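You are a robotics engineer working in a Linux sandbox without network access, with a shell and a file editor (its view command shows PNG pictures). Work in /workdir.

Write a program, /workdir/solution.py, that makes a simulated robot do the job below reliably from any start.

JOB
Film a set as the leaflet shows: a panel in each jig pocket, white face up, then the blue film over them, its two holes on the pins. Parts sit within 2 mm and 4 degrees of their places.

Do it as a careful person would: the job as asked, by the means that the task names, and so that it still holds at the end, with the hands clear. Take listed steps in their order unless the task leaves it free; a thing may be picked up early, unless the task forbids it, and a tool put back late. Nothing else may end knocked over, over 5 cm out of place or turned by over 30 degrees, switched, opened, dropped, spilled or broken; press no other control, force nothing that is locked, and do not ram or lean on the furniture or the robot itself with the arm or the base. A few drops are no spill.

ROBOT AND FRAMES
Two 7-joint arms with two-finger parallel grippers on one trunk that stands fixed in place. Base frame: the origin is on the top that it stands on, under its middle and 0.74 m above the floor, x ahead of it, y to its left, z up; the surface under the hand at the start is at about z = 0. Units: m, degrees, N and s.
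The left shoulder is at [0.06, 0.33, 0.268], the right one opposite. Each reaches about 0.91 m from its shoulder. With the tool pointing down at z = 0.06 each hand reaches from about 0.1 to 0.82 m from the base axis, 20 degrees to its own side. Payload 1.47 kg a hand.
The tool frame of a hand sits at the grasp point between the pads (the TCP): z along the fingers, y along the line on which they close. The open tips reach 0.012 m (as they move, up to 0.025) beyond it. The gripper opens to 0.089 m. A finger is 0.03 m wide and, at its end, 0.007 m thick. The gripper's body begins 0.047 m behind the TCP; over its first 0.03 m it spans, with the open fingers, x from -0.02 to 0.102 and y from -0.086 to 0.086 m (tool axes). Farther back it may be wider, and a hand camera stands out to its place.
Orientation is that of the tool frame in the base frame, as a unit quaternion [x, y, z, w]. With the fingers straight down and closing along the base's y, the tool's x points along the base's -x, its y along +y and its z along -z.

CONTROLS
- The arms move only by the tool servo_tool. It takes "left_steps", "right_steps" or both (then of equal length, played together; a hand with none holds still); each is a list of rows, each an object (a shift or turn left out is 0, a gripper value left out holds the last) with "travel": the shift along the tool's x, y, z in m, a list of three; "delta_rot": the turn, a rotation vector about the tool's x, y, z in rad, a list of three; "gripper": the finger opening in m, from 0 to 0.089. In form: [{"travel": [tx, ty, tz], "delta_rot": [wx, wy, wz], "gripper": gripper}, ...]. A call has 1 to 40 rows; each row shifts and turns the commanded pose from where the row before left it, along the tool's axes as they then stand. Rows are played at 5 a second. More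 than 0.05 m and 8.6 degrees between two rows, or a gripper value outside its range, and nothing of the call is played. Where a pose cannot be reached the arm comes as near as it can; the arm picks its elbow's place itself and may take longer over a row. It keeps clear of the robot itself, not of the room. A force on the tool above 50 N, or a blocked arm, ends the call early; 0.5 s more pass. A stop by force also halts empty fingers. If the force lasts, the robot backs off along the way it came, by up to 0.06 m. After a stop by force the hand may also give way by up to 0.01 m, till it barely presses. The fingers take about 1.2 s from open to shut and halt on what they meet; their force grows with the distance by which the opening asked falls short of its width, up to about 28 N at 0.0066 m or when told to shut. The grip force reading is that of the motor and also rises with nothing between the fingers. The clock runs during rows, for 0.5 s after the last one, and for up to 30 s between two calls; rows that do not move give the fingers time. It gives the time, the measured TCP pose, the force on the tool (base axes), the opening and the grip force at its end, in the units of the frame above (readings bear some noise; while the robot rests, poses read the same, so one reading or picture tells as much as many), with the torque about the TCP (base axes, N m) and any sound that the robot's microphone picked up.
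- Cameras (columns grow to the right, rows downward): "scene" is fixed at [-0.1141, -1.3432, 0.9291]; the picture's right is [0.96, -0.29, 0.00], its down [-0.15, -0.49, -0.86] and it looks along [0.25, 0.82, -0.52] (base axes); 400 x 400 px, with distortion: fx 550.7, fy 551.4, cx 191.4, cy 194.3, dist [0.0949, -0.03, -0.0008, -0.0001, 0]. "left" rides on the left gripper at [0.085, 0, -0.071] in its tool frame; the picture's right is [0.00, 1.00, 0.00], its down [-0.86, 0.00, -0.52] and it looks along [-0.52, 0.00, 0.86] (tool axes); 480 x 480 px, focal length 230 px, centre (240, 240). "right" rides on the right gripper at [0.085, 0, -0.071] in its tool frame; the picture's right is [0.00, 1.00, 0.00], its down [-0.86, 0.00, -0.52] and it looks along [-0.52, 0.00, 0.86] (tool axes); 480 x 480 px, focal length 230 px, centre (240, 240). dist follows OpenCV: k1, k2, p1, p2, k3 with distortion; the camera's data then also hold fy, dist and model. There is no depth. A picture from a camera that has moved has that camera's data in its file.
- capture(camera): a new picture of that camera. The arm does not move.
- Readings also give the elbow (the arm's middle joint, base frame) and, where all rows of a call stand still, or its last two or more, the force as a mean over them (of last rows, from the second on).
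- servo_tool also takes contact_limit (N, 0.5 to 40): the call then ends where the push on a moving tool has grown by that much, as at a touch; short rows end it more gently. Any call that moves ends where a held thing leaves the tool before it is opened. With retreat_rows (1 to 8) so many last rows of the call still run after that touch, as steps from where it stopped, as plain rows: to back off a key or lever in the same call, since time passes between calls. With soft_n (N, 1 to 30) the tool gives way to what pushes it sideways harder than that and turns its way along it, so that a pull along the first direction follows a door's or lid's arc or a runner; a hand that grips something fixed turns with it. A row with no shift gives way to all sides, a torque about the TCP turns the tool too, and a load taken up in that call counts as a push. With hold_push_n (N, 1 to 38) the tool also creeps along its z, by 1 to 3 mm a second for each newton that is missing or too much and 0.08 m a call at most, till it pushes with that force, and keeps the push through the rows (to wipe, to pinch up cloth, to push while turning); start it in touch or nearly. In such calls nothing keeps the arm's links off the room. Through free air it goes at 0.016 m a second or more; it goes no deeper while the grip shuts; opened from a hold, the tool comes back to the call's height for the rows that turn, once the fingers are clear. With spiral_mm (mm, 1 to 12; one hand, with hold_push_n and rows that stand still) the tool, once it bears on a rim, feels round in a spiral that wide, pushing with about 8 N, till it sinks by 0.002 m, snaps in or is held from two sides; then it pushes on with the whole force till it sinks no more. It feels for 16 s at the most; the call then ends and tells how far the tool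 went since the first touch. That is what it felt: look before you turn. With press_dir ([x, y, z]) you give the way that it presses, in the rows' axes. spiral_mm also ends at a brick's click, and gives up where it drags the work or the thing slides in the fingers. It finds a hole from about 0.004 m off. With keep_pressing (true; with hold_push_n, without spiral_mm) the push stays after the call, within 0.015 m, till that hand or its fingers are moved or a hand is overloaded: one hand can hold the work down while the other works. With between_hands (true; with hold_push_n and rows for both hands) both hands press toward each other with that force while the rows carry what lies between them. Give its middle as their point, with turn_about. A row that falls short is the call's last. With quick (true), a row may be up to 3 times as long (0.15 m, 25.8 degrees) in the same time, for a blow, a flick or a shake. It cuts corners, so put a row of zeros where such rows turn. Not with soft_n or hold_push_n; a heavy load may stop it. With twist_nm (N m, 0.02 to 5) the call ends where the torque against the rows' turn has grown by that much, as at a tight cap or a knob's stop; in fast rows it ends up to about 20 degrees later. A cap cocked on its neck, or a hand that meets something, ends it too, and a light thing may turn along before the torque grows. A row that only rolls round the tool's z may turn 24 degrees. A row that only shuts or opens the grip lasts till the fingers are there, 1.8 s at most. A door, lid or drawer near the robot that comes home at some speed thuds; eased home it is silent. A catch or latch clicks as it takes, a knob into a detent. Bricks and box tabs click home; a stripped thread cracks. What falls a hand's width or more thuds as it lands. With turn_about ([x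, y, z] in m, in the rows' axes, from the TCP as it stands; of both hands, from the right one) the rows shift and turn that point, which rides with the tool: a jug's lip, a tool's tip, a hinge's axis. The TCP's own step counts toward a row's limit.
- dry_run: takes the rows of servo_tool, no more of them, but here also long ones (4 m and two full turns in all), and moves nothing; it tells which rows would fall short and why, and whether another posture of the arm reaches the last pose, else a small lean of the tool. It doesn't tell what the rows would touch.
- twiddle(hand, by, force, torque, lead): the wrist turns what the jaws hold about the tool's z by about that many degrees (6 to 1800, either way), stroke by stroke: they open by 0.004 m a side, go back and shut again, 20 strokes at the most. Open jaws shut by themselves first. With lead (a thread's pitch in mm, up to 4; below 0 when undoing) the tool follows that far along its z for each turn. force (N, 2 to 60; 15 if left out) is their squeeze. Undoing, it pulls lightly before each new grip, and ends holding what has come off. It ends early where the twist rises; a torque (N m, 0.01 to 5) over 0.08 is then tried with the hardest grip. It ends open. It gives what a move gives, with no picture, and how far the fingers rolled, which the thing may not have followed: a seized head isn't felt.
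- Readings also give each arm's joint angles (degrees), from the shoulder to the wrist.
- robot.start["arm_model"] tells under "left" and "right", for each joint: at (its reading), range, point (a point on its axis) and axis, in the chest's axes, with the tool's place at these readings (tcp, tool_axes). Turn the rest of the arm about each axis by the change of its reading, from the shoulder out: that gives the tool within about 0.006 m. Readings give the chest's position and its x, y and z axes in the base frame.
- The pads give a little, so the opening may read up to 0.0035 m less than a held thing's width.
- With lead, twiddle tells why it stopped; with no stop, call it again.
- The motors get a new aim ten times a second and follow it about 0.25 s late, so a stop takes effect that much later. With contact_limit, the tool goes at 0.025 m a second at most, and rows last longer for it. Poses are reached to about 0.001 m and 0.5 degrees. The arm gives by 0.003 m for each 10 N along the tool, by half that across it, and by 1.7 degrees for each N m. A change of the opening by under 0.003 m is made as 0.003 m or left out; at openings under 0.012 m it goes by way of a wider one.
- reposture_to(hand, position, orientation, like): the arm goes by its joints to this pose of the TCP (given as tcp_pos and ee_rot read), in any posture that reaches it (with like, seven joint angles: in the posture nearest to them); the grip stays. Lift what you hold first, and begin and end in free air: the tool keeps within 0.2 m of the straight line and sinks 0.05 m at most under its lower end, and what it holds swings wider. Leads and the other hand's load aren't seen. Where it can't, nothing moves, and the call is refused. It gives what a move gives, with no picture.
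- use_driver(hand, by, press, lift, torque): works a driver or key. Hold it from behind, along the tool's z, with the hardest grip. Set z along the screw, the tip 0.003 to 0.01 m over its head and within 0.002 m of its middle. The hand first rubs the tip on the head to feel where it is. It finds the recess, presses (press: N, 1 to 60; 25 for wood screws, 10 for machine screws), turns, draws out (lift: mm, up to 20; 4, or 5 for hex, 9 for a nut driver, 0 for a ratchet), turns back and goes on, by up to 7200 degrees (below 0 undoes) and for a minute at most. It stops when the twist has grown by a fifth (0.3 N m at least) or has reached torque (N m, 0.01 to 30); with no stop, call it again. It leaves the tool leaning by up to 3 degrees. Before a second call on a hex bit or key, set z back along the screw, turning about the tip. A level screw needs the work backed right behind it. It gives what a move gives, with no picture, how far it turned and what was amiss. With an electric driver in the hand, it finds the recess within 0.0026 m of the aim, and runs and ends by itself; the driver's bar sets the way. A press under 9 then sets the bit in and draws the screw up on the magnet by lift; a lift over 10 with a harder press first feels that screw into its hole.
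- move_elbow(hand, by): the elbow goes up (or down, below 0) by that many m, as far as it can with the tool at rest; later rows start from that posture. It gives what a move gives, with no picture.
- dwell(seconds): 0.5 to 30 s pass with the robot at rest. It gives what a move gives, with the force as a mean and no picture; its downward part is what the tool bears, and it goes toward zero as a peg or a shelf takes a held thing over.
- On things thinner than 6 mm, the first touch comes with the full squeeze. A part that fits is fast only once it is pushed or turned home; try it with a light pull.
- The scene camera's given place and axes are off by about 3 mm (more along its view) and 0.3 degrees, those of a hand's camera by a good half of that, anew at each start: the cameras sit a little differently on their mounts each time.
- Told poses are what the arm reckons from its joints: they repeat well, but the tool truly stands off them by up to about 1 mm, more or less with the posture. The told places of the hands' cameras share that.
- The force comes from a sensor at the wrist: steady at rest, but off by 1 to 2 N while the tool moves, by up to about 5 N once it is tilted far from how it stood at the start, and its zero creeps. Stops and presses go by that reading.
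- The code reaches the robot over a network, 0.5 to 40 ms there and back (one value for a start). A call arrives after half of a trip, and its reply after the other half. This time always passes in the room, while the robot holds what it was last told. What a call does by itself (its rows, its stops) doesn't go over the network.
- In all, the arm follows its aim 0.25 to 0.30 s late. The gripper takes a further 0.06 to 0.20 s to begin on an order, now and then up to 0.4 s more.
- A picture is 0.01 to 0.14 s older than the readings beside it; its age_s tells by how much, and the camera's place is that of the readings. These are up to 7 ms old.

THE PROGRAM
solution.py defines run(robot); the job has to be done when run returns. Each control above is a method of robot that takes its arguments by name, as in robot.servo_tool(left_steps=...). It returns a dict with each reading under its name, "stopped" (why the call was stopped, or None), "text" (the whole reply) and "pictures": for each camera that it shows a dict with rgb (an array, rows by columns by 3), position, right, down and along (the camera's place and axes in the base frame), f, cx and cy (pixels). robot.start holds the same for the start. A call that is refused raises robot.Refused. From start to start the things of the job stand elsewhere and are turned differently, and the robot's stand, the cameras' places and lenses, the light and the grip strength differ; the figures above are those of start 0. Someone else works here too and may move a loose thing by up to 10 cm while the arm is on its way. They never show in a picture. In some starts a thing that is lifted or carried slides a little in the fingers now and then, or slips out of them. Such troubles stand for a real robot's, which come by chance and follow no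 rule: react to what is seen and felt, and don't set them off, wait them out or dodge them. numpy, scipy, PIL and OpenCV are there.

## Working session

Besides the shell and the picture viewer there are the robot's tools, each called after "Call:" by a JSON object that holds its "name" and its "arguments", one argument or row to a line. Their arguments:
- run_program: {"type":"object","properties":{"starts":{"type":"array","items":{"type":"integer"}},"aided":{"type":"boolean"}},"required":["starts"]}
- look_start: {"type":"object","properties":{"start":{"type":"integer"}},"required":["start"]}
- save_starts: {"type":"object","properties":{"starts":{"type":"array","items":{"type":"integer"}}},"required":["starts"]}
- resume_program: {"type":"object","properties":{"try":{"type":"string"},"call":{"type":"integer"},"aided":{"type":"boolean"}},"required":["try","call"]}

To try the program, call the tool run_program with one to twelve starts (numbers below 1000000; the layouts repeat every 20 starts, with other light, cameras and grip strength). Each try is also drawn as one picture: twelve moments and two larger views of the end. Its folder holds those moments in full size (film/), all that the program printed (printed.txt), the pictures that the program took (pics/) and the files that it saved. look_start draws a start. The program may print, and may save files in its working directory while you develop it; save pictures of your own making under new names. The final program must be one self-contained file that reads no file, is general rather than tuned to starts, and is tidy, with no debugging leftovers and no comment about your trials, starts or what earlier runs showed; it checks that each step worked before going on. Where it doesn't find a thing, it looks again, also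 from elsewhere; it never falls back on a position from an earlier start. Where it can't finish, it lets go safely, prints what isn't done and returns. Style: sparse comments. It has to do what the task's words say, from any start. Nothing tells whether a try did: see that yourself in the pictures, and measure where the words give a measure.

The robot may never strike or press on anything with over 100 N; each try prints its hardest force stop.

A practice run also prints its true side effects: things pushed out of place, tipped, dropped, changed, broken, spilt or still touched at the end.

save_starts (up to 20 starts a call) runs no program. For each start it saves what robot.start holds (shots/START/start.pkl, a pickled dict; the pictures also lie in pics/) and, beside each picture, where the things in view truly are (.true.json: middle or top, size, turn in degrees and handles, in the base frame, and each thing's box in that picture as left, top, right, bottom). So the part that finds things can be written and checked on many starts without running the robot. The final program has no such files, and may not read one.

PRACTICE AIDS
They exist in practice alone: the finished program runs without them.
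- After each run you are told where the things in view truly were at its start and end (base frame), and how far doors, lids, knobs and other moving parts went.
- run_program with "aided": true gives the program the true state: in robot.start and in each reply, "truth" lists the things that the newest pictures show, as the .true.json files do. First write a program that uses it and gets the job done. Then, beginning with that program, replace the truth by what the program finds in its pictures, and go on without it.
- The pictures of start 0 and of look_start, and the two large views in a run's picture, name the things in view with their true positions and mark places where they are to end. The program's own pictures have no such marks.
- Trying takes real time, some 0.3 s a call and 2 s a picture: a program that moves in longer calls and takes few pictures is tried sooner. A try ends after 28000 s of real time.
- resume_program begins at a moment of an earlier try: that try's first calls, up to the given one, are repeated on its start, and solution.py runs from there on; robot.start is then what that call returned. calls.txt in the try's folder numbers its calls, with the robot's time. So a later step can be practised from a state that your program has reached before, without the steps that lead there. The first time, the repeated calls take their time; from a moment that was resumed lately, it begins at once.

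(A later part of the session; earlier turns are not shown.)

View /workdir/v/a.png

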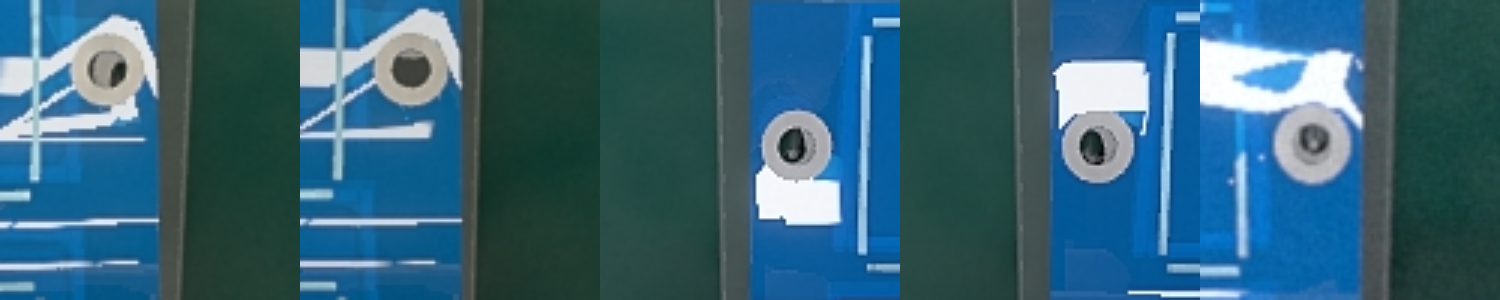

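```bash
cd /workdir && ls && wc -l parts/*.py && cat build.sh && cat parts/view.py parts/jig.py
```

```text
build.sh
dev.py
job_e1.py
job_e2.py
job_e3.py
job_e4.py
job_f1.py
job_f2.py
job_f3.py
job_f4.py
job_f5.py
job_f6.py
job_g1.py
job_g2.py
job_g3.py
job_r1.py
job_r2.py
lib.py
log.txt
mont.py
parts
pics
runs
shots
solution.py
start0
t1.py
t2.py
t3.py
t4.py
t5.py
t6.py
t7.py
t8.py
t9.py
v
   29 parts/base0.py
  102 parts/film.py
  139 parts/jig.py
  173 parts/motion.py
  203 parts/panels.py
   34 parts/rec.py
   68 parts/setup.py
  272 parts/sheet.py
  148 parts/view.py
 1168 total
cat parts/{view,jig,film,motion,rec,panels,sheet,setup}.py $1 > solution.py; cat parts/{view,jig,film,motion}.py > lib.py; python -c "import solution"
"""Lays six light panels into the jig's pockets, then the blue film over them on the jig's pins."""
import itertools
from collections import namedtuple

import cv2
import numpy as np
from scipy.ndimage import gaussian_filter1d
from scipy.optimize import least_squares
from scipy.spatial.transform import Rotation as Rot

UP = np.array([0.0, 0.0, 1.0])
CAMERA_PLACE = np.array([0.085, 0.0, -0.071])
CAMERA_AXES = np.array([[0, 1, 0], [-0.8563, 0, -0.5165], [-0.5165, 0, 0.8563]])


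def turn(yaw):
    return Rot.from_euler('z', yaw, degrees=True)


def down(yaw=0.0, pitch=0.0, roll=0.0):
    """Tool orientation with the fingers down; at yaw 0 the camera is on the robot's side."""
    return turn(yaw) * Rot.from_quat([0, 1, 0, 0]) * Rot.from_euler('YX', [pitch, roll], degrees=True)


def wrap(angle, period=360.0):
    return (angle + period / 2) % period - period / 2


def attitude(pose):
    """A pose is (x, y, z, yaw), with two tilts after that if the thing isn't level."""
    return Rot.from_euler('ZYX', [*pose[3:], 0, 0][:3], degrees=True)


def place(pose, points):
    return attitude(pose).apply(points) + np.asarray(pose[:3])


def pose_of(position, rot):
    return np.concatenate([position, rot.as_euler('ZYX', degrees=True)])


def tip_reach(opening):
    """How far the fingertips stand out beyond the TCP."""
    return np.sqrt(0.0539 ** 2 - (opening / 2 - 0.0095) ** 2) - 0.0287


def box_corners(xs, ys, zs):
    return np.array([[x, y, z] for x in xs for y in ys for z in zs], float)


class View:
    """A hand camera's picture. `mount` is how far the camera truly sits off its told place, in its own axes."""

    def __init__(self, pic, tool, opening, mount):
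        self.rgb = np.ascontiguousarray(pic['rgb'][:, :, :3])
        self.grey = self.rgb.min(axis=2).astype(np.float32)
        _, green, blue = cv2.split(cv2.GaussianBlur(self.rgb.astype(np.float32), (0, 0), 0.7))
        self.blue = np.clip((blue - green) / (blue + 10), 0.02, 0.18) / 0.16 - 0.125
        self.f, self.centre = pic['f'], np.array([pic['cx'], pic['cy']]) - 0.5
        self.axes = np.array([pic['right'], pic['down'], pic['along']], float)
        self.pos = pic['position'] + mount @ self.axes
        self.tcp, self.rot = tool
        self.free = self.unhidden(opening)

    def project(self, points):
        local = (np.asarray(points) - self.pos) @ self.axes.T
        return self.centre + self.f * local[..., :2] / np.maximum(local[..., 2:], 1e-4)

    def ray(self, pixel):
        flat = (np.asarray(pixel, float) - self.centre) / self.f
        return np.concatenate([flat, np.ones_like(flat[..., :1])], axis=-1) @ self.axes

    def on_plane(self, pixel, z):
        ray = self.ray(pixel)
        return self.pos + ray * (z - self.pos[2]) / np.minimum(ray[..., 2:], -1e-3)

    def outline(self, points):
        """Mask of the pixels that the convex hull of some points covers."""
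        mask = np.zeros(self.grey.shape, np.uint8)
        hull = cv2.convexHull(np.clip(self.project(points), -5000, 5000).round().astype(np.int32))
        return cv2.fillConvexPoly(mask, hull, 1) > 0

    def unhidden(self, opening):
        half, tip = opening / 2, tip_reach(opening)
        hidden = np.zeros(self.grey.shape, bool)
        hidden[392:] = True
        for side in (-1, 1):
            for ys, zs in (((half - 0.003, half + 0.010), (tip - 0.05, tip + 0.002)),
                           ((half - 0.003, half + 0.016), (tip - 0.05, tip - 0.015)),
                           ((half - 0.003, half + 0.024), (tip - 0.06, tip - 0.035)),
                           ((half, 0.09), (tip - 0.075, tip - 0.055))):
                part = box_corners((-0.017, 0.018), side * np.array(ys), zs)
                hidden |= self.outline(self.tcp + self.rot.apply(part))
        return (~hidden).astype(np.float32)

    def sample(self, image, points):
        pixels = self.project(points).astype(np.float32)
        return cv2.remap(image, pixels[..., 0], pixels[..., 1], cv2.INTER_LINEAR)


class Grid:
    """A level raster in the base frame: rows run along its x, columns along its y."""

    def __init__(self, pose, half, cell):
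        self.pose, self.cell = np.array(pose, float), cell
        self.middle = np.round(np.array(half) / cell)
        rows, cols = np.indices((2 * self.middle + 1).astype(int))
        self.points = self.at(rows.ravel(), cols.ravel()).reshape(*rows.shape, 3)

    def at(self, row, col):
        return place(self.pose, np.stack([row - self.middle[0], col - self.middle[1], 0 * row], axis=-1) * self.cell)


def edge_pixels(view, points, along):
    """Pixels of points on edges, and the picture's direction across each edge."""
    pixels = view.project(points)
    tangent = view.project(points + along * 0.001) - pixels
    return pixels, tangent[:, ::-1] * [1, -1] / (np.linalg.norm(tangent, axis=1, keepdims=True) + 1e-9)


def find_edges(view, image, points, normals, reach, least, free=None):
    """Seeks a fall in brightness along each normal: which have one, its pixel and its direction there."""
    count = 31
    offsets = np.linspace(-reach, reach, count)
    lines = points[:, None] + normals[:, None] * offsets[None, :, None]
    along = np.cross(normals, UP)[:, None] * 0.0008
    profile = np.mean([view.sample(image, lines + k * along) for k in (-1, 0, 1)], axis=0)
    seen = view.sample(view.free if free is None else free, lines).min(axis=1) > 0.99
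    fall = -gaussian_filter1d(profile, 1.5, axis=1, order=1, mode='nearest')
    peak = fall.argmax(axis=1)
    weight = np.maximum(fall - 0.5 * fall.max(axis=1, keepdims=True), 0) + 1e-9
    weight *= np.abs(np.arange(count) - peak[:, None]) <= 6
    found = points + normals * (weight @ offsets / weight.sum(axis=1))[:, None]
    good = seen & (peak > 1) & (peak < count - 2) & (profile[:, :4].mean(axis=1) - profile[:, -4:].mean(axis=1) > least)
    return good, *edge_pixels(view, found, np.cross(normals, UP))


def rectangle_edges(half_x, half_y, margin, spacing):
    """Points along the four sides of a level rectangle, with their outward normals."""
    points, normals = [], []
    for axis, (out, length) in enumerate(((half_x, half_y), (half_y, half_x))):
        for side in (-1, 1):
            for s in np.linspace(margin - length, length - margin, int(2 * (length - margin) / spacing) + 1):
                point, normal = np.zeros(3), np.zeros(3)
                point[axis], point[1 - axis], normal[axis] = side * out, s, side
                points.append(point)
                normals.append(normal)
    return np.array(points), np.array(normals)


# The jig: x runs away from the robot, z from the table. Each pocket is two lipped blocks.
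POCKETS = np.array([[x, y, 0.015] for x in (0.056, 0.0, -0.056) for y in (0.0465, -0.0465)])
PLATE_TOP, FLOOR, LIP = 0.006, 0.012, 0.0144
BLOCK = (0.0225, 0.014)
PANEL_WIDTH, PANEL_LENGTH, FACE = 0.038, 0.077, (0.0179, 0.0374)


def jig_edges():
    points, normals, tops = [], [], []
    for pocket in POCKETS:
        for side in (-1, 1):
            p, n = rectangle_edges(*BLOCK, 0.004, 0.004)
            points.append(p + [pocket[0], pocket[1] + side * 2 * BLOCK[1], 0])
            normals.append(n)
            tops.append(np.where(n[:, 1] == -side, FLOOR, LIP))
    return np.concatenate(points), np.concatenate(normals), np.concatenate(tops)


def match(grid, image, seen, template):
    """Best correlation of a template with the seen part of a raster, and where its middle then lies."""
    def total(values, weights):
        return cv2.filter2D(values * seen, -1, weights.astype(np.float32), borderType=cv2.BORDER_CONSTANT)

    whole = np.ones_like(template)
    count = np.maximum(total(1, whole), 1)
    mean, level = total(image, whole) / count, total(1, template) / count
    spread = (total(image ** 2, whole) / count - mean ** 2) * (total(1, template ** 2) / count - level ** 2)
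    score = (total(image, template) / count - mean * level) / np.sqrt(np.maximum(spread, 1e-4)) * count / whole.size
    row, col = np.unravel_index(score.argmax(), score.shape)
    return score[row, col], grid.at(row, col)


def mosaic(views, grid, channel):
    """Mean of a channel of some views on a raster, and where any of them sees it."""
    weights = [(view.sample(view.free, grid.points) > 0.99).astype(np.float32) for view in views]
    total = sum(view.sample(channel(view), grid.points) * w for view, w in zip(views, weights))
    return total / np.maximum(sum(weights), 1), np.minimum(sum(weights), 1)


def spot_jig(view):
    """Rough pose of the jig from the pattern of its pale blocks, with the score of that pattern."""
    best = (-1, None)
    brightness = np.log(view.rgb[:, :, 2].astype(np.float32) + 20)
    u, v = np.meshgrid(np.arange(-44, 45) * 0.002, np.arange(-48, 49) * 0.002, indexing='ij')
    off_u, off_v = (np.abs(wrap(u, 0.056)), np.abs(np.abs(np.abs(v) - 0.0465) - 0.028))
    template = 1.0 * ((off_u < BLOCK[0]) & (off_v < BLOCK[1]))
    for yaw in sorted(range(-24, 25, 4), key=abs):
        grid = Grid((0.32, -0.03, FLOOR, yaw), (0.3, 0.45), 0.002)
        image, seen = mosaic([view], grid, lambda view: brightness)
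        score, middle = match(grid, image, seen, template)
        if score > best[0]:
            best = (score, np.array([middle[0], middle[1], 0.0, yaw]))
    return best


def fit_jig(view, pose, reaches=(0.003, 0.002), hidden=None):
    """The jig's pose as this view has it, or None."""
    points, normals, tops = jig_edges()
    free = view.free if hidden is None else view.free * ~hidden
    pose = np.array(pose, float)
    for reach in reaches:
        outward = turn(pose[3]).apply(normals)
        facing = ((view.pos - place(pose, points)) * outward).sum(axis=1) > 0
        points[:, 2] = np.where(facing, PLATE_TOP, tops)
        good, pixels, across = find_edges(view, view.grey, place(pose, points), outward, reach, 18, free)
        if min((good & (normals[:, axis] != 0)).sum() for axis in (0, 1)) < 15:
            return None
        fit = least_squares(lambda q: ((view.project(place(q, points[good])) - pixels[good]) * across[good]).sum(axis=1),
                            pose, loss='cauchy', f_scale=0.4, x_scale=[0.001, 0.001, 0.001, 1])
        pose = fit.x
    return pose if np.median(np.abs(fit.fun)) < 0.6 and abs(pose[2]) < 0.008 else None


def spot_panels(view, middle, half):
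    """Poses of the white panel faces in a patch of the table."""
    grid = Grid((middle[0], middle[1], POCKETS[0, 2], 0), half, 0.001)
    image, seen = mosaic([view], grid, lambda view: view.grey)
    found = []
    for level in (0.62, 0.8, 0.9):
        white = ((image > level * np.percentile(image[seen > 0], 99)) & (seen > 0)).astype(np.uint8)
        white = cv2.morphologyEx(white, cv2.MORPH_OPEN, np.ones((5, 5), np.uint8))
        for contour in cv2.findContours(white, cv2.RETR_EXTERNAL, cv2.CHAIN_APPROX_SIMPLE)[0]:
            (col, row), (width, length), angle = cv2.minAreaRect(contour)
            if width > length:
                width, length, angle = length, width, angle + 90
            if 30 < width < 45 and 64 < length < 86 and cv2.contourArea(contour) > 0.85 * width * length:
                pose = np.append(grid.at(row, col), wrap(90 - angle, 180))
                if all(np.linalg.norm(pose[:2] - other[:2]) > 0.02 for other in found):
                    found.append(pose)
    return found


DEBUG = False
def face_edges(view, points, normals, along, reach):
    """The first step down in brightness on the way out over a panel's rim."""
    step, lag = np.linalg.norm(points.mean(axis=0) - view.pos) / view.f / 3, 8
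    offsets = np.arange(-reach - lag * step, reach, step)
    lines = points[:, None] + normals[:, None] * offsets[None, :, None]
    profile = np.mean([view.sample(view.grey, lines + k * 3 * step * along[:, None]) for k in range(-3, 4)], axis=0) + 1
    margin = profile[:, lag:] / profile[:, :-lag] - 0.91
    first, rows = (margin < 0).argmax(axis=1), np.arange(len(points))
    before, after = margin[rows, first - 1], margin[rows, first]
    found = points + normals * (offsets[lag + first] + step * after / np.maximum(before - after, 1e-6))[:, None]
    return first > 0, *edge_pixels(view, found, along)


def fit_face(view, pose, reaches, firm):
    """Pose of a panel's white face, or None; `firm` weighs the height given, per mm."""
    points, normals = rectangle_edges(*FACE, 0.004, 0.002)
    given = np.array([*pose, 0, 0][:6], float)
    q = np.append(given, 0.0)
    for reach in reaches:
        rot = attitude(q[:6])
        good, pixels, across = face_edges(view, place(q[:6], points), rot.apply(normals), rot.apply(np.cross(normals, UP)), reach)
        if good.sum() < 30:
            return None

        def misfit(q):
            error = view.project(place(q[:6], points[good] + normals[good] * q[6])) - pixels[good]
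            return np.concatenate([(error * across[good]).sum(axis=1),
                                   [(q[2] - given[2]) * 1000 * firm, q[6] * 3000], (q[4:6] - given[4:]) * 0.1])

        fit = least_squares(misfit, q, loss='soft_l1' if reach > 0.004 else 'cauchy', f_scale=0.5,
                            x_scale=[0.001, 0.001, 0.001, 1, 1, 1, 0.001])
        q = fit.x
    close = np.zeros(len(points), bool)
    close[good] = np.abs(fit.fun[:-4]) < 0.9
    sides = sorted(close[(normals == side).all(axis=1)].mean() for side in np.unique(normals, axis=0))
    middle = view.sample(view.grey, place(q[:6], np.outer(np.linspace(-0.033, 0.033, 17), [0, 1, 0]))[None])[0]
    even = np.abs(np.diff(np.log(middle + 1))).max() < 0.3
    return q[:6] if sides[0] > 0.25 and sides[1] > 0.4 and even else None


def fit_panel(view, pose, firm=0.15):
    """Seeks a panel close to a pose first, so that a pocket's rim isn't taken for its own."""
    fit = fit_face(view, pose, (0.003, 0.002, 0.0012), firm)
    return fit_face(view, pose, (0.011, 0.005, 0.003, 0.0015), firm) if fit is None else fit
```

```bash
cd /workdir && cat parts/film.py parts/motion.py parts/rec.py
```

```text
# The film: it has the jig's axes when it lies right, with a tab and a hole at each end.
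FILM = (0.080, 0.106)
HOLE = np.array([-0.056, 0.098, 0.0])
RING = 0.006


def end_of(film, side):
    return np.append(place(film, [0, side * FILM[1], 0]), film[3])


def spot_film(views, middle, half):
    """Rough pose of the film, up to half a turn, and how well its shape matches. Glare moves between views."""
    best = (-1, None)
    grid = Grid((middle[0], middle[1], 0.005, 0), (half, half), 0.004)
    seen = [view.sample(view.free, grid.points) > 0.99 for view in views]
    blue = np.max([view.sample(view.blue, grid.points) * free for view, free in zip(views, seen)], axis=0)
    u, v = np.meshgrid(*[np.arange(-38, 39) * 0.004] * 2, indexing='ij')
    for yaw in range(-90, 90, 4):
        cos, sin = np.cos(np.radians(yaw)), np.sin(np.radians(yaw))
        out = np.maximum(np.abs(cos * u + sin * v) - FILM[0], np.abs(cos * v - sin * u) - FILM[1])
        template = np.where(out < 0, 1.0, -1.0 * (out < 0.02)) / (out < 0).sum()
        score = cv2.filter2D(blue, -1, template, borderType=cv2.BORDER_CONSTANT)
        row, col = np.unravel_index(score.argmax(), score.shape)
        if score[row, col] > best[0]:
            best = (score[row, col], np.append(grid.at(row, col), yaw))
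    return best


def fit_outline(views, pose, points, normals, reaches, firm):
    """Fits points of the film's rim to the ends of the blue. Gives the pose and which points agree with it."""
    given, pose = pose[2], np.array(pose, float)
    for reach in reaches:
        edges = [find_edges(view, view.blue, place(pose, points), attitude(pose).apply(normals), reach, 0.3) for view in views]

        def errors(q):
            return [((view.project(place(q, points)) - pixels) * across).sum(axis=1) * good
                    for view, (good, pixels, across) in zip(views, edges)]

        pose = least_squares(lambda q: np.append(errors(q), (q[2] - given) * 1000 * firm), pose,
                             loss='soft_l1' if reach > 0.007 else 'cauchy', x_scale=[0.001, 0.001, 0.001, 1]).x
    return pose, np.any([good & (np.abs(error) < 2.5) for error, (good, _, _) in zip(errors(pose), edges)], axis=0)


def fit_end(views, end, side):
    """Pose of the foot of one tab, from the film's rim around it, or None."""
    points, normals = rectangle_edges(*FILM, 0.006, 0.003)
    points[:, 1] -= side * FILM[1]
    keep = (np.abs(points[:, 1]) < 0.06) & (np.abs(points[:, 0]) > 0.022)
    pose, agree = fit_outline(views, end, points[keep], normals[keep], (0.009, 0.005), 0.3)
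    shares = [agree[normals[keep] @ way > 0.5].mean() for way in ([0, side, 0], [1, 0, 0], [-1, 0, 0])]
    if DEBUG: print(np.round(shares, 2))
    return pose if shares[0] > 0.35 and max(shares[1:]) > 0.35 else None


def spot_ring(view, centre, half):
    """Where near a point a pale ring stands out best from blue all round it, and by how much."""
    grid = Grid((*centre, 0), (half + 0.01, half + 0.01), 0.0005)
    image = view.sample(np.log(view.grey + 20), grid.points)
    u, v = np.meshgrid(*[np.arange(-20, 21) * 0.0005] * 2, indexing='ij')
    radius, sector = np.hypot(u, v), (np.arctan2(v, u) // (np.pi / 3)) % 6
    scores = []
    for k in range(6):
        inner, outer = [(radius > low) & (radius < high) & (sector == k) for low, high in ((0.0035, 0.0055), (0.0068, 0.009))]
        scores.append(cv2.filter2D(image, -1, inner / inner.sum() - outer / outer.sum())[20:-20, 20:-20])
    score = np.sort(scores, axis=0)[:3].mean(axis=0) * (view.sample(view.free, grid.points)[20:-20, 20:-20] > 0.99)
    row, col = np.unravel_index(score.argmax(), score.shape)
    return score[row, col], grid.at(row + 20, col + 20)


def read_film(views, rough):
    """The film's pose, with its holes' side told apart, or None."""
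    film, agree = fit_outline(views, rough, *rectangle_edges(*FILM, 0.008, 0.005), (0.016, 0.008, 0.005), 0.3)
    turns = [film + [0, 0, 0, yaw] for yaw in (0, 180)]
    scores = [sum(max(spot_ring(view, place(pose, HOLE * [1, side, 1]), 0.009)[0] for view in views) for side in (1, -1))
              for pose in turns]
    if DEBUG: print(agree.mean(), scores)
    if agree.mean() < 0.4 or abs(scores[0] - scores[1]) < 0.15:
        return None
    film[3] = wrap(turns[int(scores[1] > scores[0])][3])
    return film


def fit_ring(view, centre):
    """Middle of the white ring round a hole, its depth judged by its width, and how squashed it looks; or None."""
    found = spot_ring(view, centre, 0.014)[1]
    angles = np.radians(np.arange(0, 360, 10))
    normals = np.stack([np.cos(angles), np.sin(angles), 0 * angles], axis=1)
    ring = np.append(found, 0.0)

    def rim(q):
        return q[:3] + RING * normals * [1 - q[3], 1, 1]

    for reach in (0.002, 0.0015):
        good, pixels, across = find_edges(view, view.grey, rim(ring), normals, reach, 15)
        if good.sum() < 23:
            return None
        fit = least_squares(lambda q: np.append(((view.project(rim(q)) - pixels) * across).sum(axis=1)[good], (q[2] - centre[2]) * 20),
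                            ring, loss='cauchy', f_scale=0.3, x_scale=[0.001, 0.001, 0.001, 0.1])
        ring = fit.x
    return ring if np.median(np.abs(fit.fun)) < 0.22 else None


SHOULDER = {'left': np.array([0.06, 0.33]), 'right': np.array([0.06, -0.33])}
SIDE = {'left': 1, 'right': -1}
OTHER = {'left': 'right', 'right': 'left'}
SHOULDER_HEIGHT = 0.268
FLANGE = 0.247  # from the TCP back to the wrist
CLEAR = 0.31  # a hand this high passes over everything on the table


def excess(*terms):
    return sum(max(term, 0) ** 2 for term in terms)


def polar(hand, position):
    dx, dy = position[:2] - SHOULDER[hand]
    return np.hypot(dx, dy), np.degrees(np.arctan2(dy, dx))


def heading(rot):
    across = rot.apply([0, 1, 0])
    return np.degrees(np.arctan2(-across[0], across[1]))


def wrist(hand, position, yaw, near=0.0):
    """About what the last joint reads with the elbow up; past its range the elbow has to swing out."""
    return near + wrap(SIDE[hand] * (yaw - polar(hand, position)[1]) - 180 - near)


class Arms:
    """Moves the hands in the base frame, keeping track of the pose that each was last told."""

    def __init__(self, robot):
        self.robot, self.state = robot, robot.start
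        self.aim = {hand: self.pose(hand) for hand in SIDE}
        self.mount = {hand: np.zeros(3) for hand in SIDE}
        self.fence, self.leaflet = 0.3, None

    def keep_off_leaflet(self, jig):
        """The leaflet stands somewhere in a strip behind the jig."""
        self.fence, self.leaflet = jig[0] + 0.03, jig[:2] + [0.14, 0]

    def strain(self, hand, position, rot, near=0.0):
        """How awkward a pose is for the arm, and how close it comes to the columns, the leaflet or the wall."""
        radius = np.linalg.norm(position - rot.apply([0, 0, FLANGE]) - [*SHOULDER[hand], SHOULDER_HEIGHT])
        parts = position, position + rot.apply(CAMERA_PLACE)
        gap = min(min(np.linalg.norm(np.maximum([self.leaflet[0] - p[0], abs(p[1] - self.leaflet[1]) - 0.33], 0)), 0.78 - p[0])
                  for p in parts)
        column = min(polar(owner, p)[0] for owner in SIDE for p in parts)
        return excess((0.26 - radius) / 0.025, (radius - 0.64) / 0.03, (0.1 - gap) / 0.06, (0.16 - column) / 0.012,
                      (abs(wrist(hand, position, heading(rot), near)) - 170) / 15)

    def reached(self, hand, position):
        return np.linalg.norm(self.pose(hand)[0] - position) < 0.005

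    def pose(self, hand):
        return np.array(self.state[hand + '_tcp_pos']), Rot.from_quat(self.state[hand + '_ee_rot'])

    def force(self, hand):
        return np.array(self.state[hand + '_force'])

    def opening(self, hand):
        return self.state[hand + '_gripper_width']

    def look(self, hand):
        return View(self.robot.capture(camera=hand)['pictures'][hand], self.pose(hand), self.opening(hand), self.mount[hand])

    def look_down(self, hand, spot, height, yaw, pitch=0):
        """A picture from that height which has the spot well clear of the fingers."""
        rot = down(yaw, pitch)
        ray = rot.apply(np.array([0, -0.3, 1]) @ CAMERA_AXES)
        self.swing(hand, np.array([spot[0], spot[1], 0]) + ray * height / ray[2] - rot.apply(CAMERA_PLACE), rot)
        return self.look(hand)

    def rows(self, hand, path):
        rows, (position, rot) = [], self.aim[hand]
        for next_position, next_rot in path:
            rows.append({'travel': rot.inv().apply(next_position - position).tolist(),
                         'delta_rot': (rot.inv() * next_rot).as_rotvec().tolist()})
            position, rot = next_position, next_rot
        return rows

    def play(self, paths, **options):
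        """Follows a list of close poses for one hand or both. False if it was stopped or fell far short."""
        for first in range(0, len(next(iter(paths.values()))), 40):
            parts = {hand: path[first:first + 40] for hand, path in paths.items()}
            steps = {hand + '_steps': self.rows(hand, part) for hand, part in parts.items()}
            self.state = self.robot.servo_tool(**steps, **options)
            for hand, part in parts.items():
                self.update_aim(hand, *part[-1])
            if self.state['stopped'] or any(self.strayed(hand, *part[-1]) for hand, part in parts.items()):
                return False
        return True

    def strayed(self, hand, position, rot):
        now, now_rot = self.pose(hand)
        return np.linalg.norm(now - position) > 0.01 or (now_rot.inv() * rot).magnitude() > 0.05

    def update_aim(self, hand, position, rot):
        now, now_rot = self.pose(hand)
        loaded = np.linalg.norm(self.force(hand)) > 2.5
        if self.state['stopped'] or self.strayed(hand, position, rot) or not (loaded or self.reached(hand, position)):
            self.aim[hand] = now, now_rot
        else:
            gain = 0.0 if loaded else 0.5
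            self.aim[hand] = position + gain * (now - position), rot * Rot.from_rotvec(gain * (rot.inv() * now_rot).as_rotvec())

    def line(self, goals, step=0.04, **options):
        """Moves one hand or both straight to (position, orientation)."""
        spans = {hand: (np.asarray(position) - self.aim[hand][0], (self.aim[hand][1].inv() * rot).as_rotvec())
                 for hand, (position, rot) in goals.items()}
        count = int(max(max(np.linalg.norm(shift) / step, np.linalg.norm(spin) / 0.13) for shift, spin in spans.values())) + 1
        return self.play({hand: [(self.aim[hand][0] + shift * t, self.aim[hand][1] * Rot.from_rotvec(spin * t))
                                 for t in np.arange(1, count + 1) / count]
                          for hand, (shift, spin) in spans.items()}, **options)

    def go(self, hand, position, rot, step=0.04, **options):
        return self.line({hand: (position, rot)}, step, **options)

    def shift(self, hand, by, step=0.04, **options):
        return self.go(hand, self.aim[hand][0] + by, self.aim[hand][1], step, **options)

    def rise(self, hand, height):
        if self.aim[hand][0][2] < height - 0.003:
            self.shift(hand, UP * (height - self.aim[hand][0][2]))

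    def swing(self, hand, position, rot, step=0.04, near=None):
        """Moves round the shoulder and behind the fence, turning the way that the wrist has room for."""
        start, start_rot = self.aim[hand]
        joint = wrist(hand, start, heading(start_rot), self.state[hand + '_joint angles'][6])
        goal = wrist(hand, position, heading(rot), joint if near is None else near)
        if near is None and abs(goal) > 190:
            goal = wrap(goal)
        (r0, a0), (r1, a1) = polar(hand, start), polar(hand, position)
        spin = a1 - a0 + SIDE[hand] * (goal - joint)
        lean = (start_rot.inv() * turn(-spin) * rot).as_rotvec()
        t = np.linspace(0, 1, 400)[:, None]
        angle = np.radians(a0 + t * (a1 - a0))
        radius = np.minimum(r0 + t * (r1 - r0), (max(self.fence, start[0], position[0]) - 0.06) / np.maximum(np.cos(angle), 0.01))
        points = np.hstack([SHOULDER[hand] + radius * np.hstack([np.cos(angle), np.sin(angle)]), start[2] + t * (position[2] - start[2])])
        effort = np.maximum(np.linalg.norm(np.diff(points, axis=0), axis=1) / step,
                            (np.radians(abs(spin)) + np.linalg.norm(lean)) / 399 / (3.2 * step)).cumsum()
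        count = int(effort[-1]) + 1
        picks = np.minimum(np.searchsorted(effort, effort[-1] * np.arange(1, count + 1) / count) + 1, 399)
        return self.play({hand: [(points[i], turn(spin * t[i, 0]) * start_rot * Rot.from_rotvec(lean * t[i, 0])) for i in picks]})

    def settle(self, goals, within=0.0004, tries=5):
        """Repeats a move until the joints, which go in small jumps, leave the tools close to their poses."""
        for _ in range(tries):
            self.line(goals)
            if all(np.linalg.norm((self.pose(hand)[0] - position)[:2]) <= within for hand, (position, _) in goals.items()):
                break

    def grip(self, openings):
        self.state = self.robot.servo_tool(**{hand + '_steps': [{'gripper': width}, {}] for hand, width in openings.items()})

    def make_room(self, hand, rot, height):
        """Parks the other hand and raises this one, above the leaflet if it has far to turn."""
        far = abs(wrap(heading(rot) - heading(self.aim[hand][1]))) > 50
        self.rise(hand, CLEAR if far else height)
        self.park(OTHER[hand])

    def park(self, hand):
        position = np.array([0.22, 0.53 * SIDE[hand], CLEAR + 0.02])
        if np.linalg.norm(self.aim[hand][0] - position) < 0.01:
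            return
        self.rise(hand, CLEAR if self.aim[hand][0][0] > self.fence else 0.15)
        self.swing(hand, position, down(SIDE[hand] * 90))
        try:
            self.state = self.robot.move_elbow(hand=hand, by=0.3)
        except self.robot.Refused:
            pass
        self.aim[hand] = self.pose(hand)


import pickle, sys
_count = [0]
def _rec(self, hand):
    reply = self.robot.capture(camera=hand)
    pic = reply['pictures'][hand]
    f = sys._getframe(1)
    if f.f_code.co_name == 'look_down': f = f.f_back
    name = f'v{_count[0]:03d}_{hand}_{f.f_code.co_name}'
    _count[0] += 1
    pickle.dump((pic, self.opening(hand), self.mount[hand].copy(), self.pose(hand)), open(name + '.pkl', 'wb'))
    log('  [view]', name, 't=%.0f' % self.state['clock'])
    return View(pic, self.pose(hand), self.opening(hand), self.mount[hand])
Arms.look = _rec
_play = Arms.play
def _p(self, paths, **options):
    ok = _play(self, paths, **options)
    for hand, path in paths.items():
        err = np.linalg.norm(self.pose(hand)[0] - path[-1][0]); rerr = np.degrees((self.pose(hand)[1].inv() * path[-1][1]).magnitude())
        if (not ok and 'contact_limit' not in options) or (ok and (err > 0.004 or rerr > 2)):
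            both('  [short]', hand, mm(path[-1][0]), round(err * 1000, 1), round(rerr, 1), (self.state['stopped'] or ' '.join(l[l.find('('):] for l in self.state['text'].split('\n') if 'out of reach' in l))[:90], self.state[hand + '_joint angles'])
    if not ok and 'contact_limit' in options and 'changed by as much' not in self.state['stopped']: both('  [stop]', self.state['stopped'])
    return ok
Arms.play = _p
np.set_printoptions(suppress=True, precision=2, linewidth=200)
def mm(p): return None if p is None else np.array(p) * ([1000, 1000, 1000, 1, 1, 1][:len(p)])
_log = open('log.txt', 'w')
def log(*a): print(*a, file=_log, flush=True)
VIEWS = False
_n = [0]
def both(*a):
    _n[0] += 1; log(*a)
    if _n[0] <= 4: print(*a)
```

```bash
cd /workdir && cat parts/panels.py parts/setup.py
```

```text
class Unfinished(Exception):
    """The job can't be carried on."""


Grip = namedtuple('Grip', 'hand yaw pitch width cost')
# Tilted, so that only the fingers' corners dip: they fit the gap in a pocket's side.
SIDE_GRIPS = [Grip(hand, yaw, pitch, PANEL_WIDTH, cost)
              for hand, yaw, pitch, cost in (('left', 90, 20, 0), ('left', -90, 20, 0.5), ('left', -90, 40, 2),
                                             ('right', -90, 20, 3), ('right', 90, 20, 4))]
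# Only for fetching a panel from a place that no side grip reaches.
END_GRIPS = [Grip(hand, yaw, 45, PANEL_LENGTH, 6) for hand in SIDE for yaw in (0, 180)]


def grip_on(panel, grip):
    rot = attitude(panel) * down(grip.yaw, grip.pitch)
    corner = place(panel, turn(grip.yaw).apply([0.00024 * (45 - grip.pitch), 0, -0.0065]))
    return corner - rot.apply([-0.015, 0, tip_reach(grip.width)]), rot


def tool_for(pose, held):
    rot = attitude(pose) * attitude(held).inv()
    return pose[:3] - rot.apply(held[:3]), rot


def sits_in(panel, jig, pocket, slack=1.0):
    if panel is None:
        return False
    off = attitude(jig).inv().apply(panel[:3] - place(jig, pocket))
    return (np.abs([*off[:2], wrap(panel[3] - jig[3], 180), *panel[4:]]) < slack * np.array([0.0012, 0.0013, 1.2, 2.0, 1.3])).all()


class Panels:
    """Puts a panel into each pocket, the far row first."""

    def __init__(self, arms, jig):
        self.arms, self.jig = arms, jig
        self.seated = [False] * len(POCKETS)
        self.misses = []

    def fill(self):
        """Ends with all panels seen seated. True if there was any to put in."""
        loose = []
        for turns in range(24):
            loose = loose or self.survey()
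            if all(self.seated):
                return turns > 0
            if not loose:
                break
            index = self.seated.index(False)
            pocket = np.append(place(self.jig, POCKETS[index]), self.jig[3])
            pick, grip = self.choose(loose, pocket)
            panel = loose.pop(pick)
            held = self.take(panel, grip)
            if held is None:
                self.misses.append((panel, grip))
            elif grip in END_GRIPS:
                lean = attitude(panel[:4]) * turn(grip.yaw)
                self.set_down(grip, held, np.append(panel[:3] + lean.apply([0.08, 0, 0]), panel[3]))
            elif self.carry(grip, held, pocket):
                self.seated[index] = self.seat(grip, held, POCKETS[index])
            else:
                self.misses += [(panel, grip)] * self.holds(grip)
                self.set_down(grip, held, panel[:4])
            if not self.seated[index] or all(self.seated):
                loose = []
        raise Unfinished(f'{self.seated.count(False)} of the pockets have no panel seated, and the film is not on')

    def choose(self, loose, pocket):
        """Which panel to take for a pocket, and how. Those lying on the jig come first."""
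        def cost(panel, grip):
            ends = [panel[:4]] + [pocket] * (grip in SIDE_GRIPS)
            missed = sum(other == grip and np.linalg.norm(where[:2] - panel[:2]) < 0.02 for where, other in self.misses)
            return grip.cost + 3 * missed + sum(self.arms.strain(grip.hand, *grip_on(pose, grip)) for pose in ends)

        def order(pick):
            distance = np.linalg.norm((loose[pick][:2] - pocket[:2]) * [2, 1])
            return distance + (grips[pick] in END_GRIPS) - 2 * (np.abs(loose[pick][:2] - self.jig[:2]).max() < 0.15)

        grips = [min(SIDE_GRIPS + END_GRIPS, key=lambda grip: cost(panel, grip)) for panel in loose]
        pick = min(range(len(loose)), key=order)
        log('choose', mm(loose[pick][:4]).round(), grips[pick], [round(float(cost(loose[pick], g)), 1) for g in SIDE_GRIPS + END_GRIPS])
        return pick, grips[pick]

    def survey(self):
        """Checks that the seated panels are still in, and gives the poses of the others."""
        arms = self.arms
        arms.make_room('left', down(90), 0.08)
        view = arms.look_down('left', self.jig, 0.21, 90, 10)
        jig = self.seen_jig(view)
        fits = [fit_panel(view, np.append(place(jig, pocket), jig[3])) for pocket in POCKETS]
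        self.seated = [done and sits_in(fit, jig, pocket, 2.2) for done, fit, pocket in zip(self.seated, fits, POCKETS)]
        taken = [fit for fit, done in zip(fits, self.seated) if done]
        loose = []

        def note(panels):
            for panel in panels:
                if panel is not None and all(np.linalg.norm(panel[:2] - other[:2]) > 0.015 for other in taken + loose):
                    loose.append(panel)

        note(fits + spot_panels(view, jig, (0.14, 0.16)))
        for offset, yaw in (((0, 0.26), 90), ((0, 0.12), 45), ((0, 0.38), 90), ((-0.1, 0.1), 135), ((0, -0.12), 90)):
            if len(taken) + len(loose) >= len(POCKETS):
                break
            spot = self.jig[:2] + offset
            note(spot_panels(arms.look_down('left', spot, 0.39, yaw), spot, (0.24, 0.24)))
        log('seated', self.seated, [mm(p[:4]).round() for p in loose])
        return loose

    def seen_jig(self, view, hidden=None):
        fit = fit_jig(view, self.jig, hidden=hidden)
        return fit if fit is not None and np.linalg.norm(fit[:2] - self.jig[:2]) < 0.003 else self.jig

    def holds(self, grip):
        return bool(abs(self.arms.opening(grip.hand) - grip.width) < 0.0025 and self.arms.state[grip.hand + '_gripper_force'] > 4)

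    def let_go(self, grip):
        self.arms.grip({grip.hand: grip.width + 0.009})
        self.arms.shift(grip.hand, UP * 0.028, 0.015)

    def take(self, panel, grip):
        """Lifts a panel. Gives its pose in the tool's frame, or None."""
        arms, hand = self.arms, grip.hand
        arms.make_room(hand, grip_on(panel, grip)[1], 0.06)
        if abs(arms.opening(hand) - grip.width - 0.009) > 0.003:
            arms.grip({hand: grip.width + 0.009})
        for _ in range(3):
            position, rot = grip_on(panel[:4], grip)
            position[2] = max(position[2], 0.037) + 0.026
            if arms.aim[hand][0][2] > 0.12:
                arms.swing(hand, np.append(position[:2], arms.aim[hand][0][2]), rot)
            arms.go(hand, position, rot)
            view = arms.look(hand)
            guesses = [panel] + [p for p in spot_panels(view, panel, (0.07, 0.08)) if np.linalg.norm(p[:2] - panel[:2]) < 0.025]
            fit = next((fit for fit in (fit_panel(view, guess, firm=0.05) for guess in guesses) if fit is not None), None)
            log('panel', mm(panel), '->', mm(fit))
            if fit is None or not arms.reached(hand, position):
                return None
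            fit[3] = panel[3] + wrap(fit[3] - panel[3], 180)
            steady = np.linalg.norm(fit[:3] - panel[:3]) < 0.007 and abs(fit[3] - panel[3]) < 5
            panel = fit if np.abs(fit[4:]).max() > 2.5 else fit[:4]
            if steady:
                break
        position, rot = grip_on(panel, grip)
        arms.go(hand, position + UP * 0.011, rot)
        if arms.reached(hand, position + UP * 0.011):
            arms.go(hand, position, rot, 0.001, contact_limit=2.5)
        log('  down', mm(arms.pose(hand)[0] - position), arms.force(hand))
        if np.linalg.norm(arms.pose(hand)[0] - position) < 0.0055:
            arms.grip({hand: grip.width - 0.004})
        if not self.holds(grip):
            self.let_go(grip)
            return None
        position, rot = arms.pose(hand)
        held = pose_of(rot.inv().apply(panel[:3] - position), rot.inv() * attitude(panel))
        arms.shift(hand, UP * (max(0.042, panel[2] + 0.012) - panel[2]), 0.012)
        return held

    def carry(self, grip, held, pose):
        """Brings the held panel over a pose. True if it got there."""
        position, rot = tool_for(pose, held)
        self.arms.swing(grip.hand, position + UP * 0.027, rot)
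        if not self.holds(grip): both('  LOST')
        return self.holds(grip) and self.arms.reached(grip.hand, position + UP * 0.027)

    def set_down(self, grip, held, pose):
        if self.holds(grip):
            self.carry(grip, held, pose)
        if self.holds(grip):
            self.arms.shift(grip.hand, -UP * 0.045, 0.002, contact_limit=2.0)
        self.let_go(grip)

    def seat(self, grip, held, pocket):
        """Centres the held panel over a pocket, lowers it till it touches and lets go. True if it then sits."""
        arms, jig, hand = self.arms, self.jig, grip.hand
        for height in (0.027, 0.006, 0.006, 0.006):
            position, rot = tool_for(np.append(place(jig, pocket), jig[3]), held)
            if height < 0.01:
                arms.settle({hand: (position + UP * height, rot)}, 0.0005, 4)
            if not self.holds(grip):
                both('  LOST')
                self.let_go(grip)
                return False
            view = arms.look(hand)
            panel = fit_panel(view, pose_of(view.tcp + view.rot.apply(held[:3]), view.rot * attitude(held)), firm=0.3)
            if panel is None:
                both('  no fit in hand')
                continue
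            jig = self.seen_jig(view, view.outline(place(panel, box_corners((-0.022, 0.022), (-0.042, 0.042), (0, -0.003)))))
            held = pose_of(view.rot.inv().apply(panel[:3] - view.tcp), view.rot.inv() * attitude(panel))
            off = panel[:2] - place(jig, pocket)[:2]
            log('  held', mm(held), 'off', mm(off), panel[3:] , 'jig', mm(jig))
            if height < 0.01 and np.abs(off).max() < 0.0007 and abs(panel[3] - jig[3]) < 0.7:
                break
        arms.go(hand, position - UP * 0.003, rot, 0.0005, contact_limit=2.0)
        log('  touch', mm(arms.pose(hand)[0] - position))
        self.let_go(grip)
        view = arms.look(hand)
        jig = self.seen_jig(view)
        panel = fit_panel(view, np.append(place(jig, pocket), jig[3]))
        log('  placed', None if panel is None else (mm(panel[:3] - place(jig, pocket)), panel[3:]), sits_in(panel, jig, pocket))
        return sits_in(panel, jig, pocket)


def find_jig(arms):
    for spot, yaw in (((0.32, -0.03), 0), ((0.32, -0.15), 45), ((0.32, 0.1), 45)):
        score, jig = spot_jig(arms.look_down('left', spot, 0.42, yaw, 15))
        log('jig', score, mm(jig))
        if score > 0.45:
            return jig
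    raise Unfinished('the jig was not found')


def calibrate(arms, hand, jig, yaws):
    """Sets a camera's mount from views of the jig at different turns of the hand, and gives the jig's pose."""
    axes, fits = [], []
    for yaw in yaws:
        view = arms.look_down(hand, jig[:2] + [0.02, 0], 0.18, yaw, 15)
        fit = fit_jig(view, jig, (0.007, 0.004, 0.002))
        log('cal', mm(fit))
        if fit is not None:
            axes.append(view.axes)
            fits.append(fit)
    if len(fits) < 2:
        raise Unfinished('the jig is not clearly seen')
    terms = np.concatenate([np.hstack([np.eye(3)[:, :2], -a.T]) for a in axes])
    solution = np.linalg.lstsq(terms, np.concatenate([fit[:3] for fit in fits]), rcond=None)[0]
    arms.mount[hand] += solution[2:]
    log('mount', mm(solution[2:]), mm(solution[:2]))
    return np.array([*solution[:2], 0, np.mean([fit[3] for fit in fits])])


def find_pin(arms, hand, jig):
    """Where a hand's camera has its pin from the pose in which that hand will hold the film."""
    position, rot = both_tabs(jig + [0, 0, 0.04, 0], SPAN)[hand]
    arms.swing(hand, position + UP * 0.04, rot, near=-150)
    arms.settle({hand: (position, rot)}, 0.001, 2)
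    seen = fit_jig(arms.look(hand), jig)
    log('pin', mm(seen))
    return place(jig if seen is None else seen, HOLE * [1, SIDE[hand], 1])


def do_job(arms):
    for hand in SIDE:
        arms.rise(hand, CLEAR + 0.02)
    for hand in SIDE:
        arms.park(hand)
    jig = find_jig(arms)
    arms.keep_off_leaflet(jig)
    film = Film(arms, jig)
    film.clear_off()
    pins = {}
    for hand in ('right', 'left'):
        arms.park(OTHER[hand])
        film.jig = jig = calibrate(arms, hand, jig, (SIDE[hand] * 90, 0))
        pins[hand] = find_pin(arms, hand, jig)
    pickle.dump((arms.mount, jig, pins), open('state.pkl', 'wb'))
    Panels(arms, jig).fill()
    film.apply(pins)


def run(robot):
    arms = Arms(robot)
    try:
        do_job(arms)
        print('Done: six panels are seated and the film lies on both pins.')
    except Unfinished as reason:
        print('Not done:', reason)
    for hand in SIDE:
        arms.park(hand)
```

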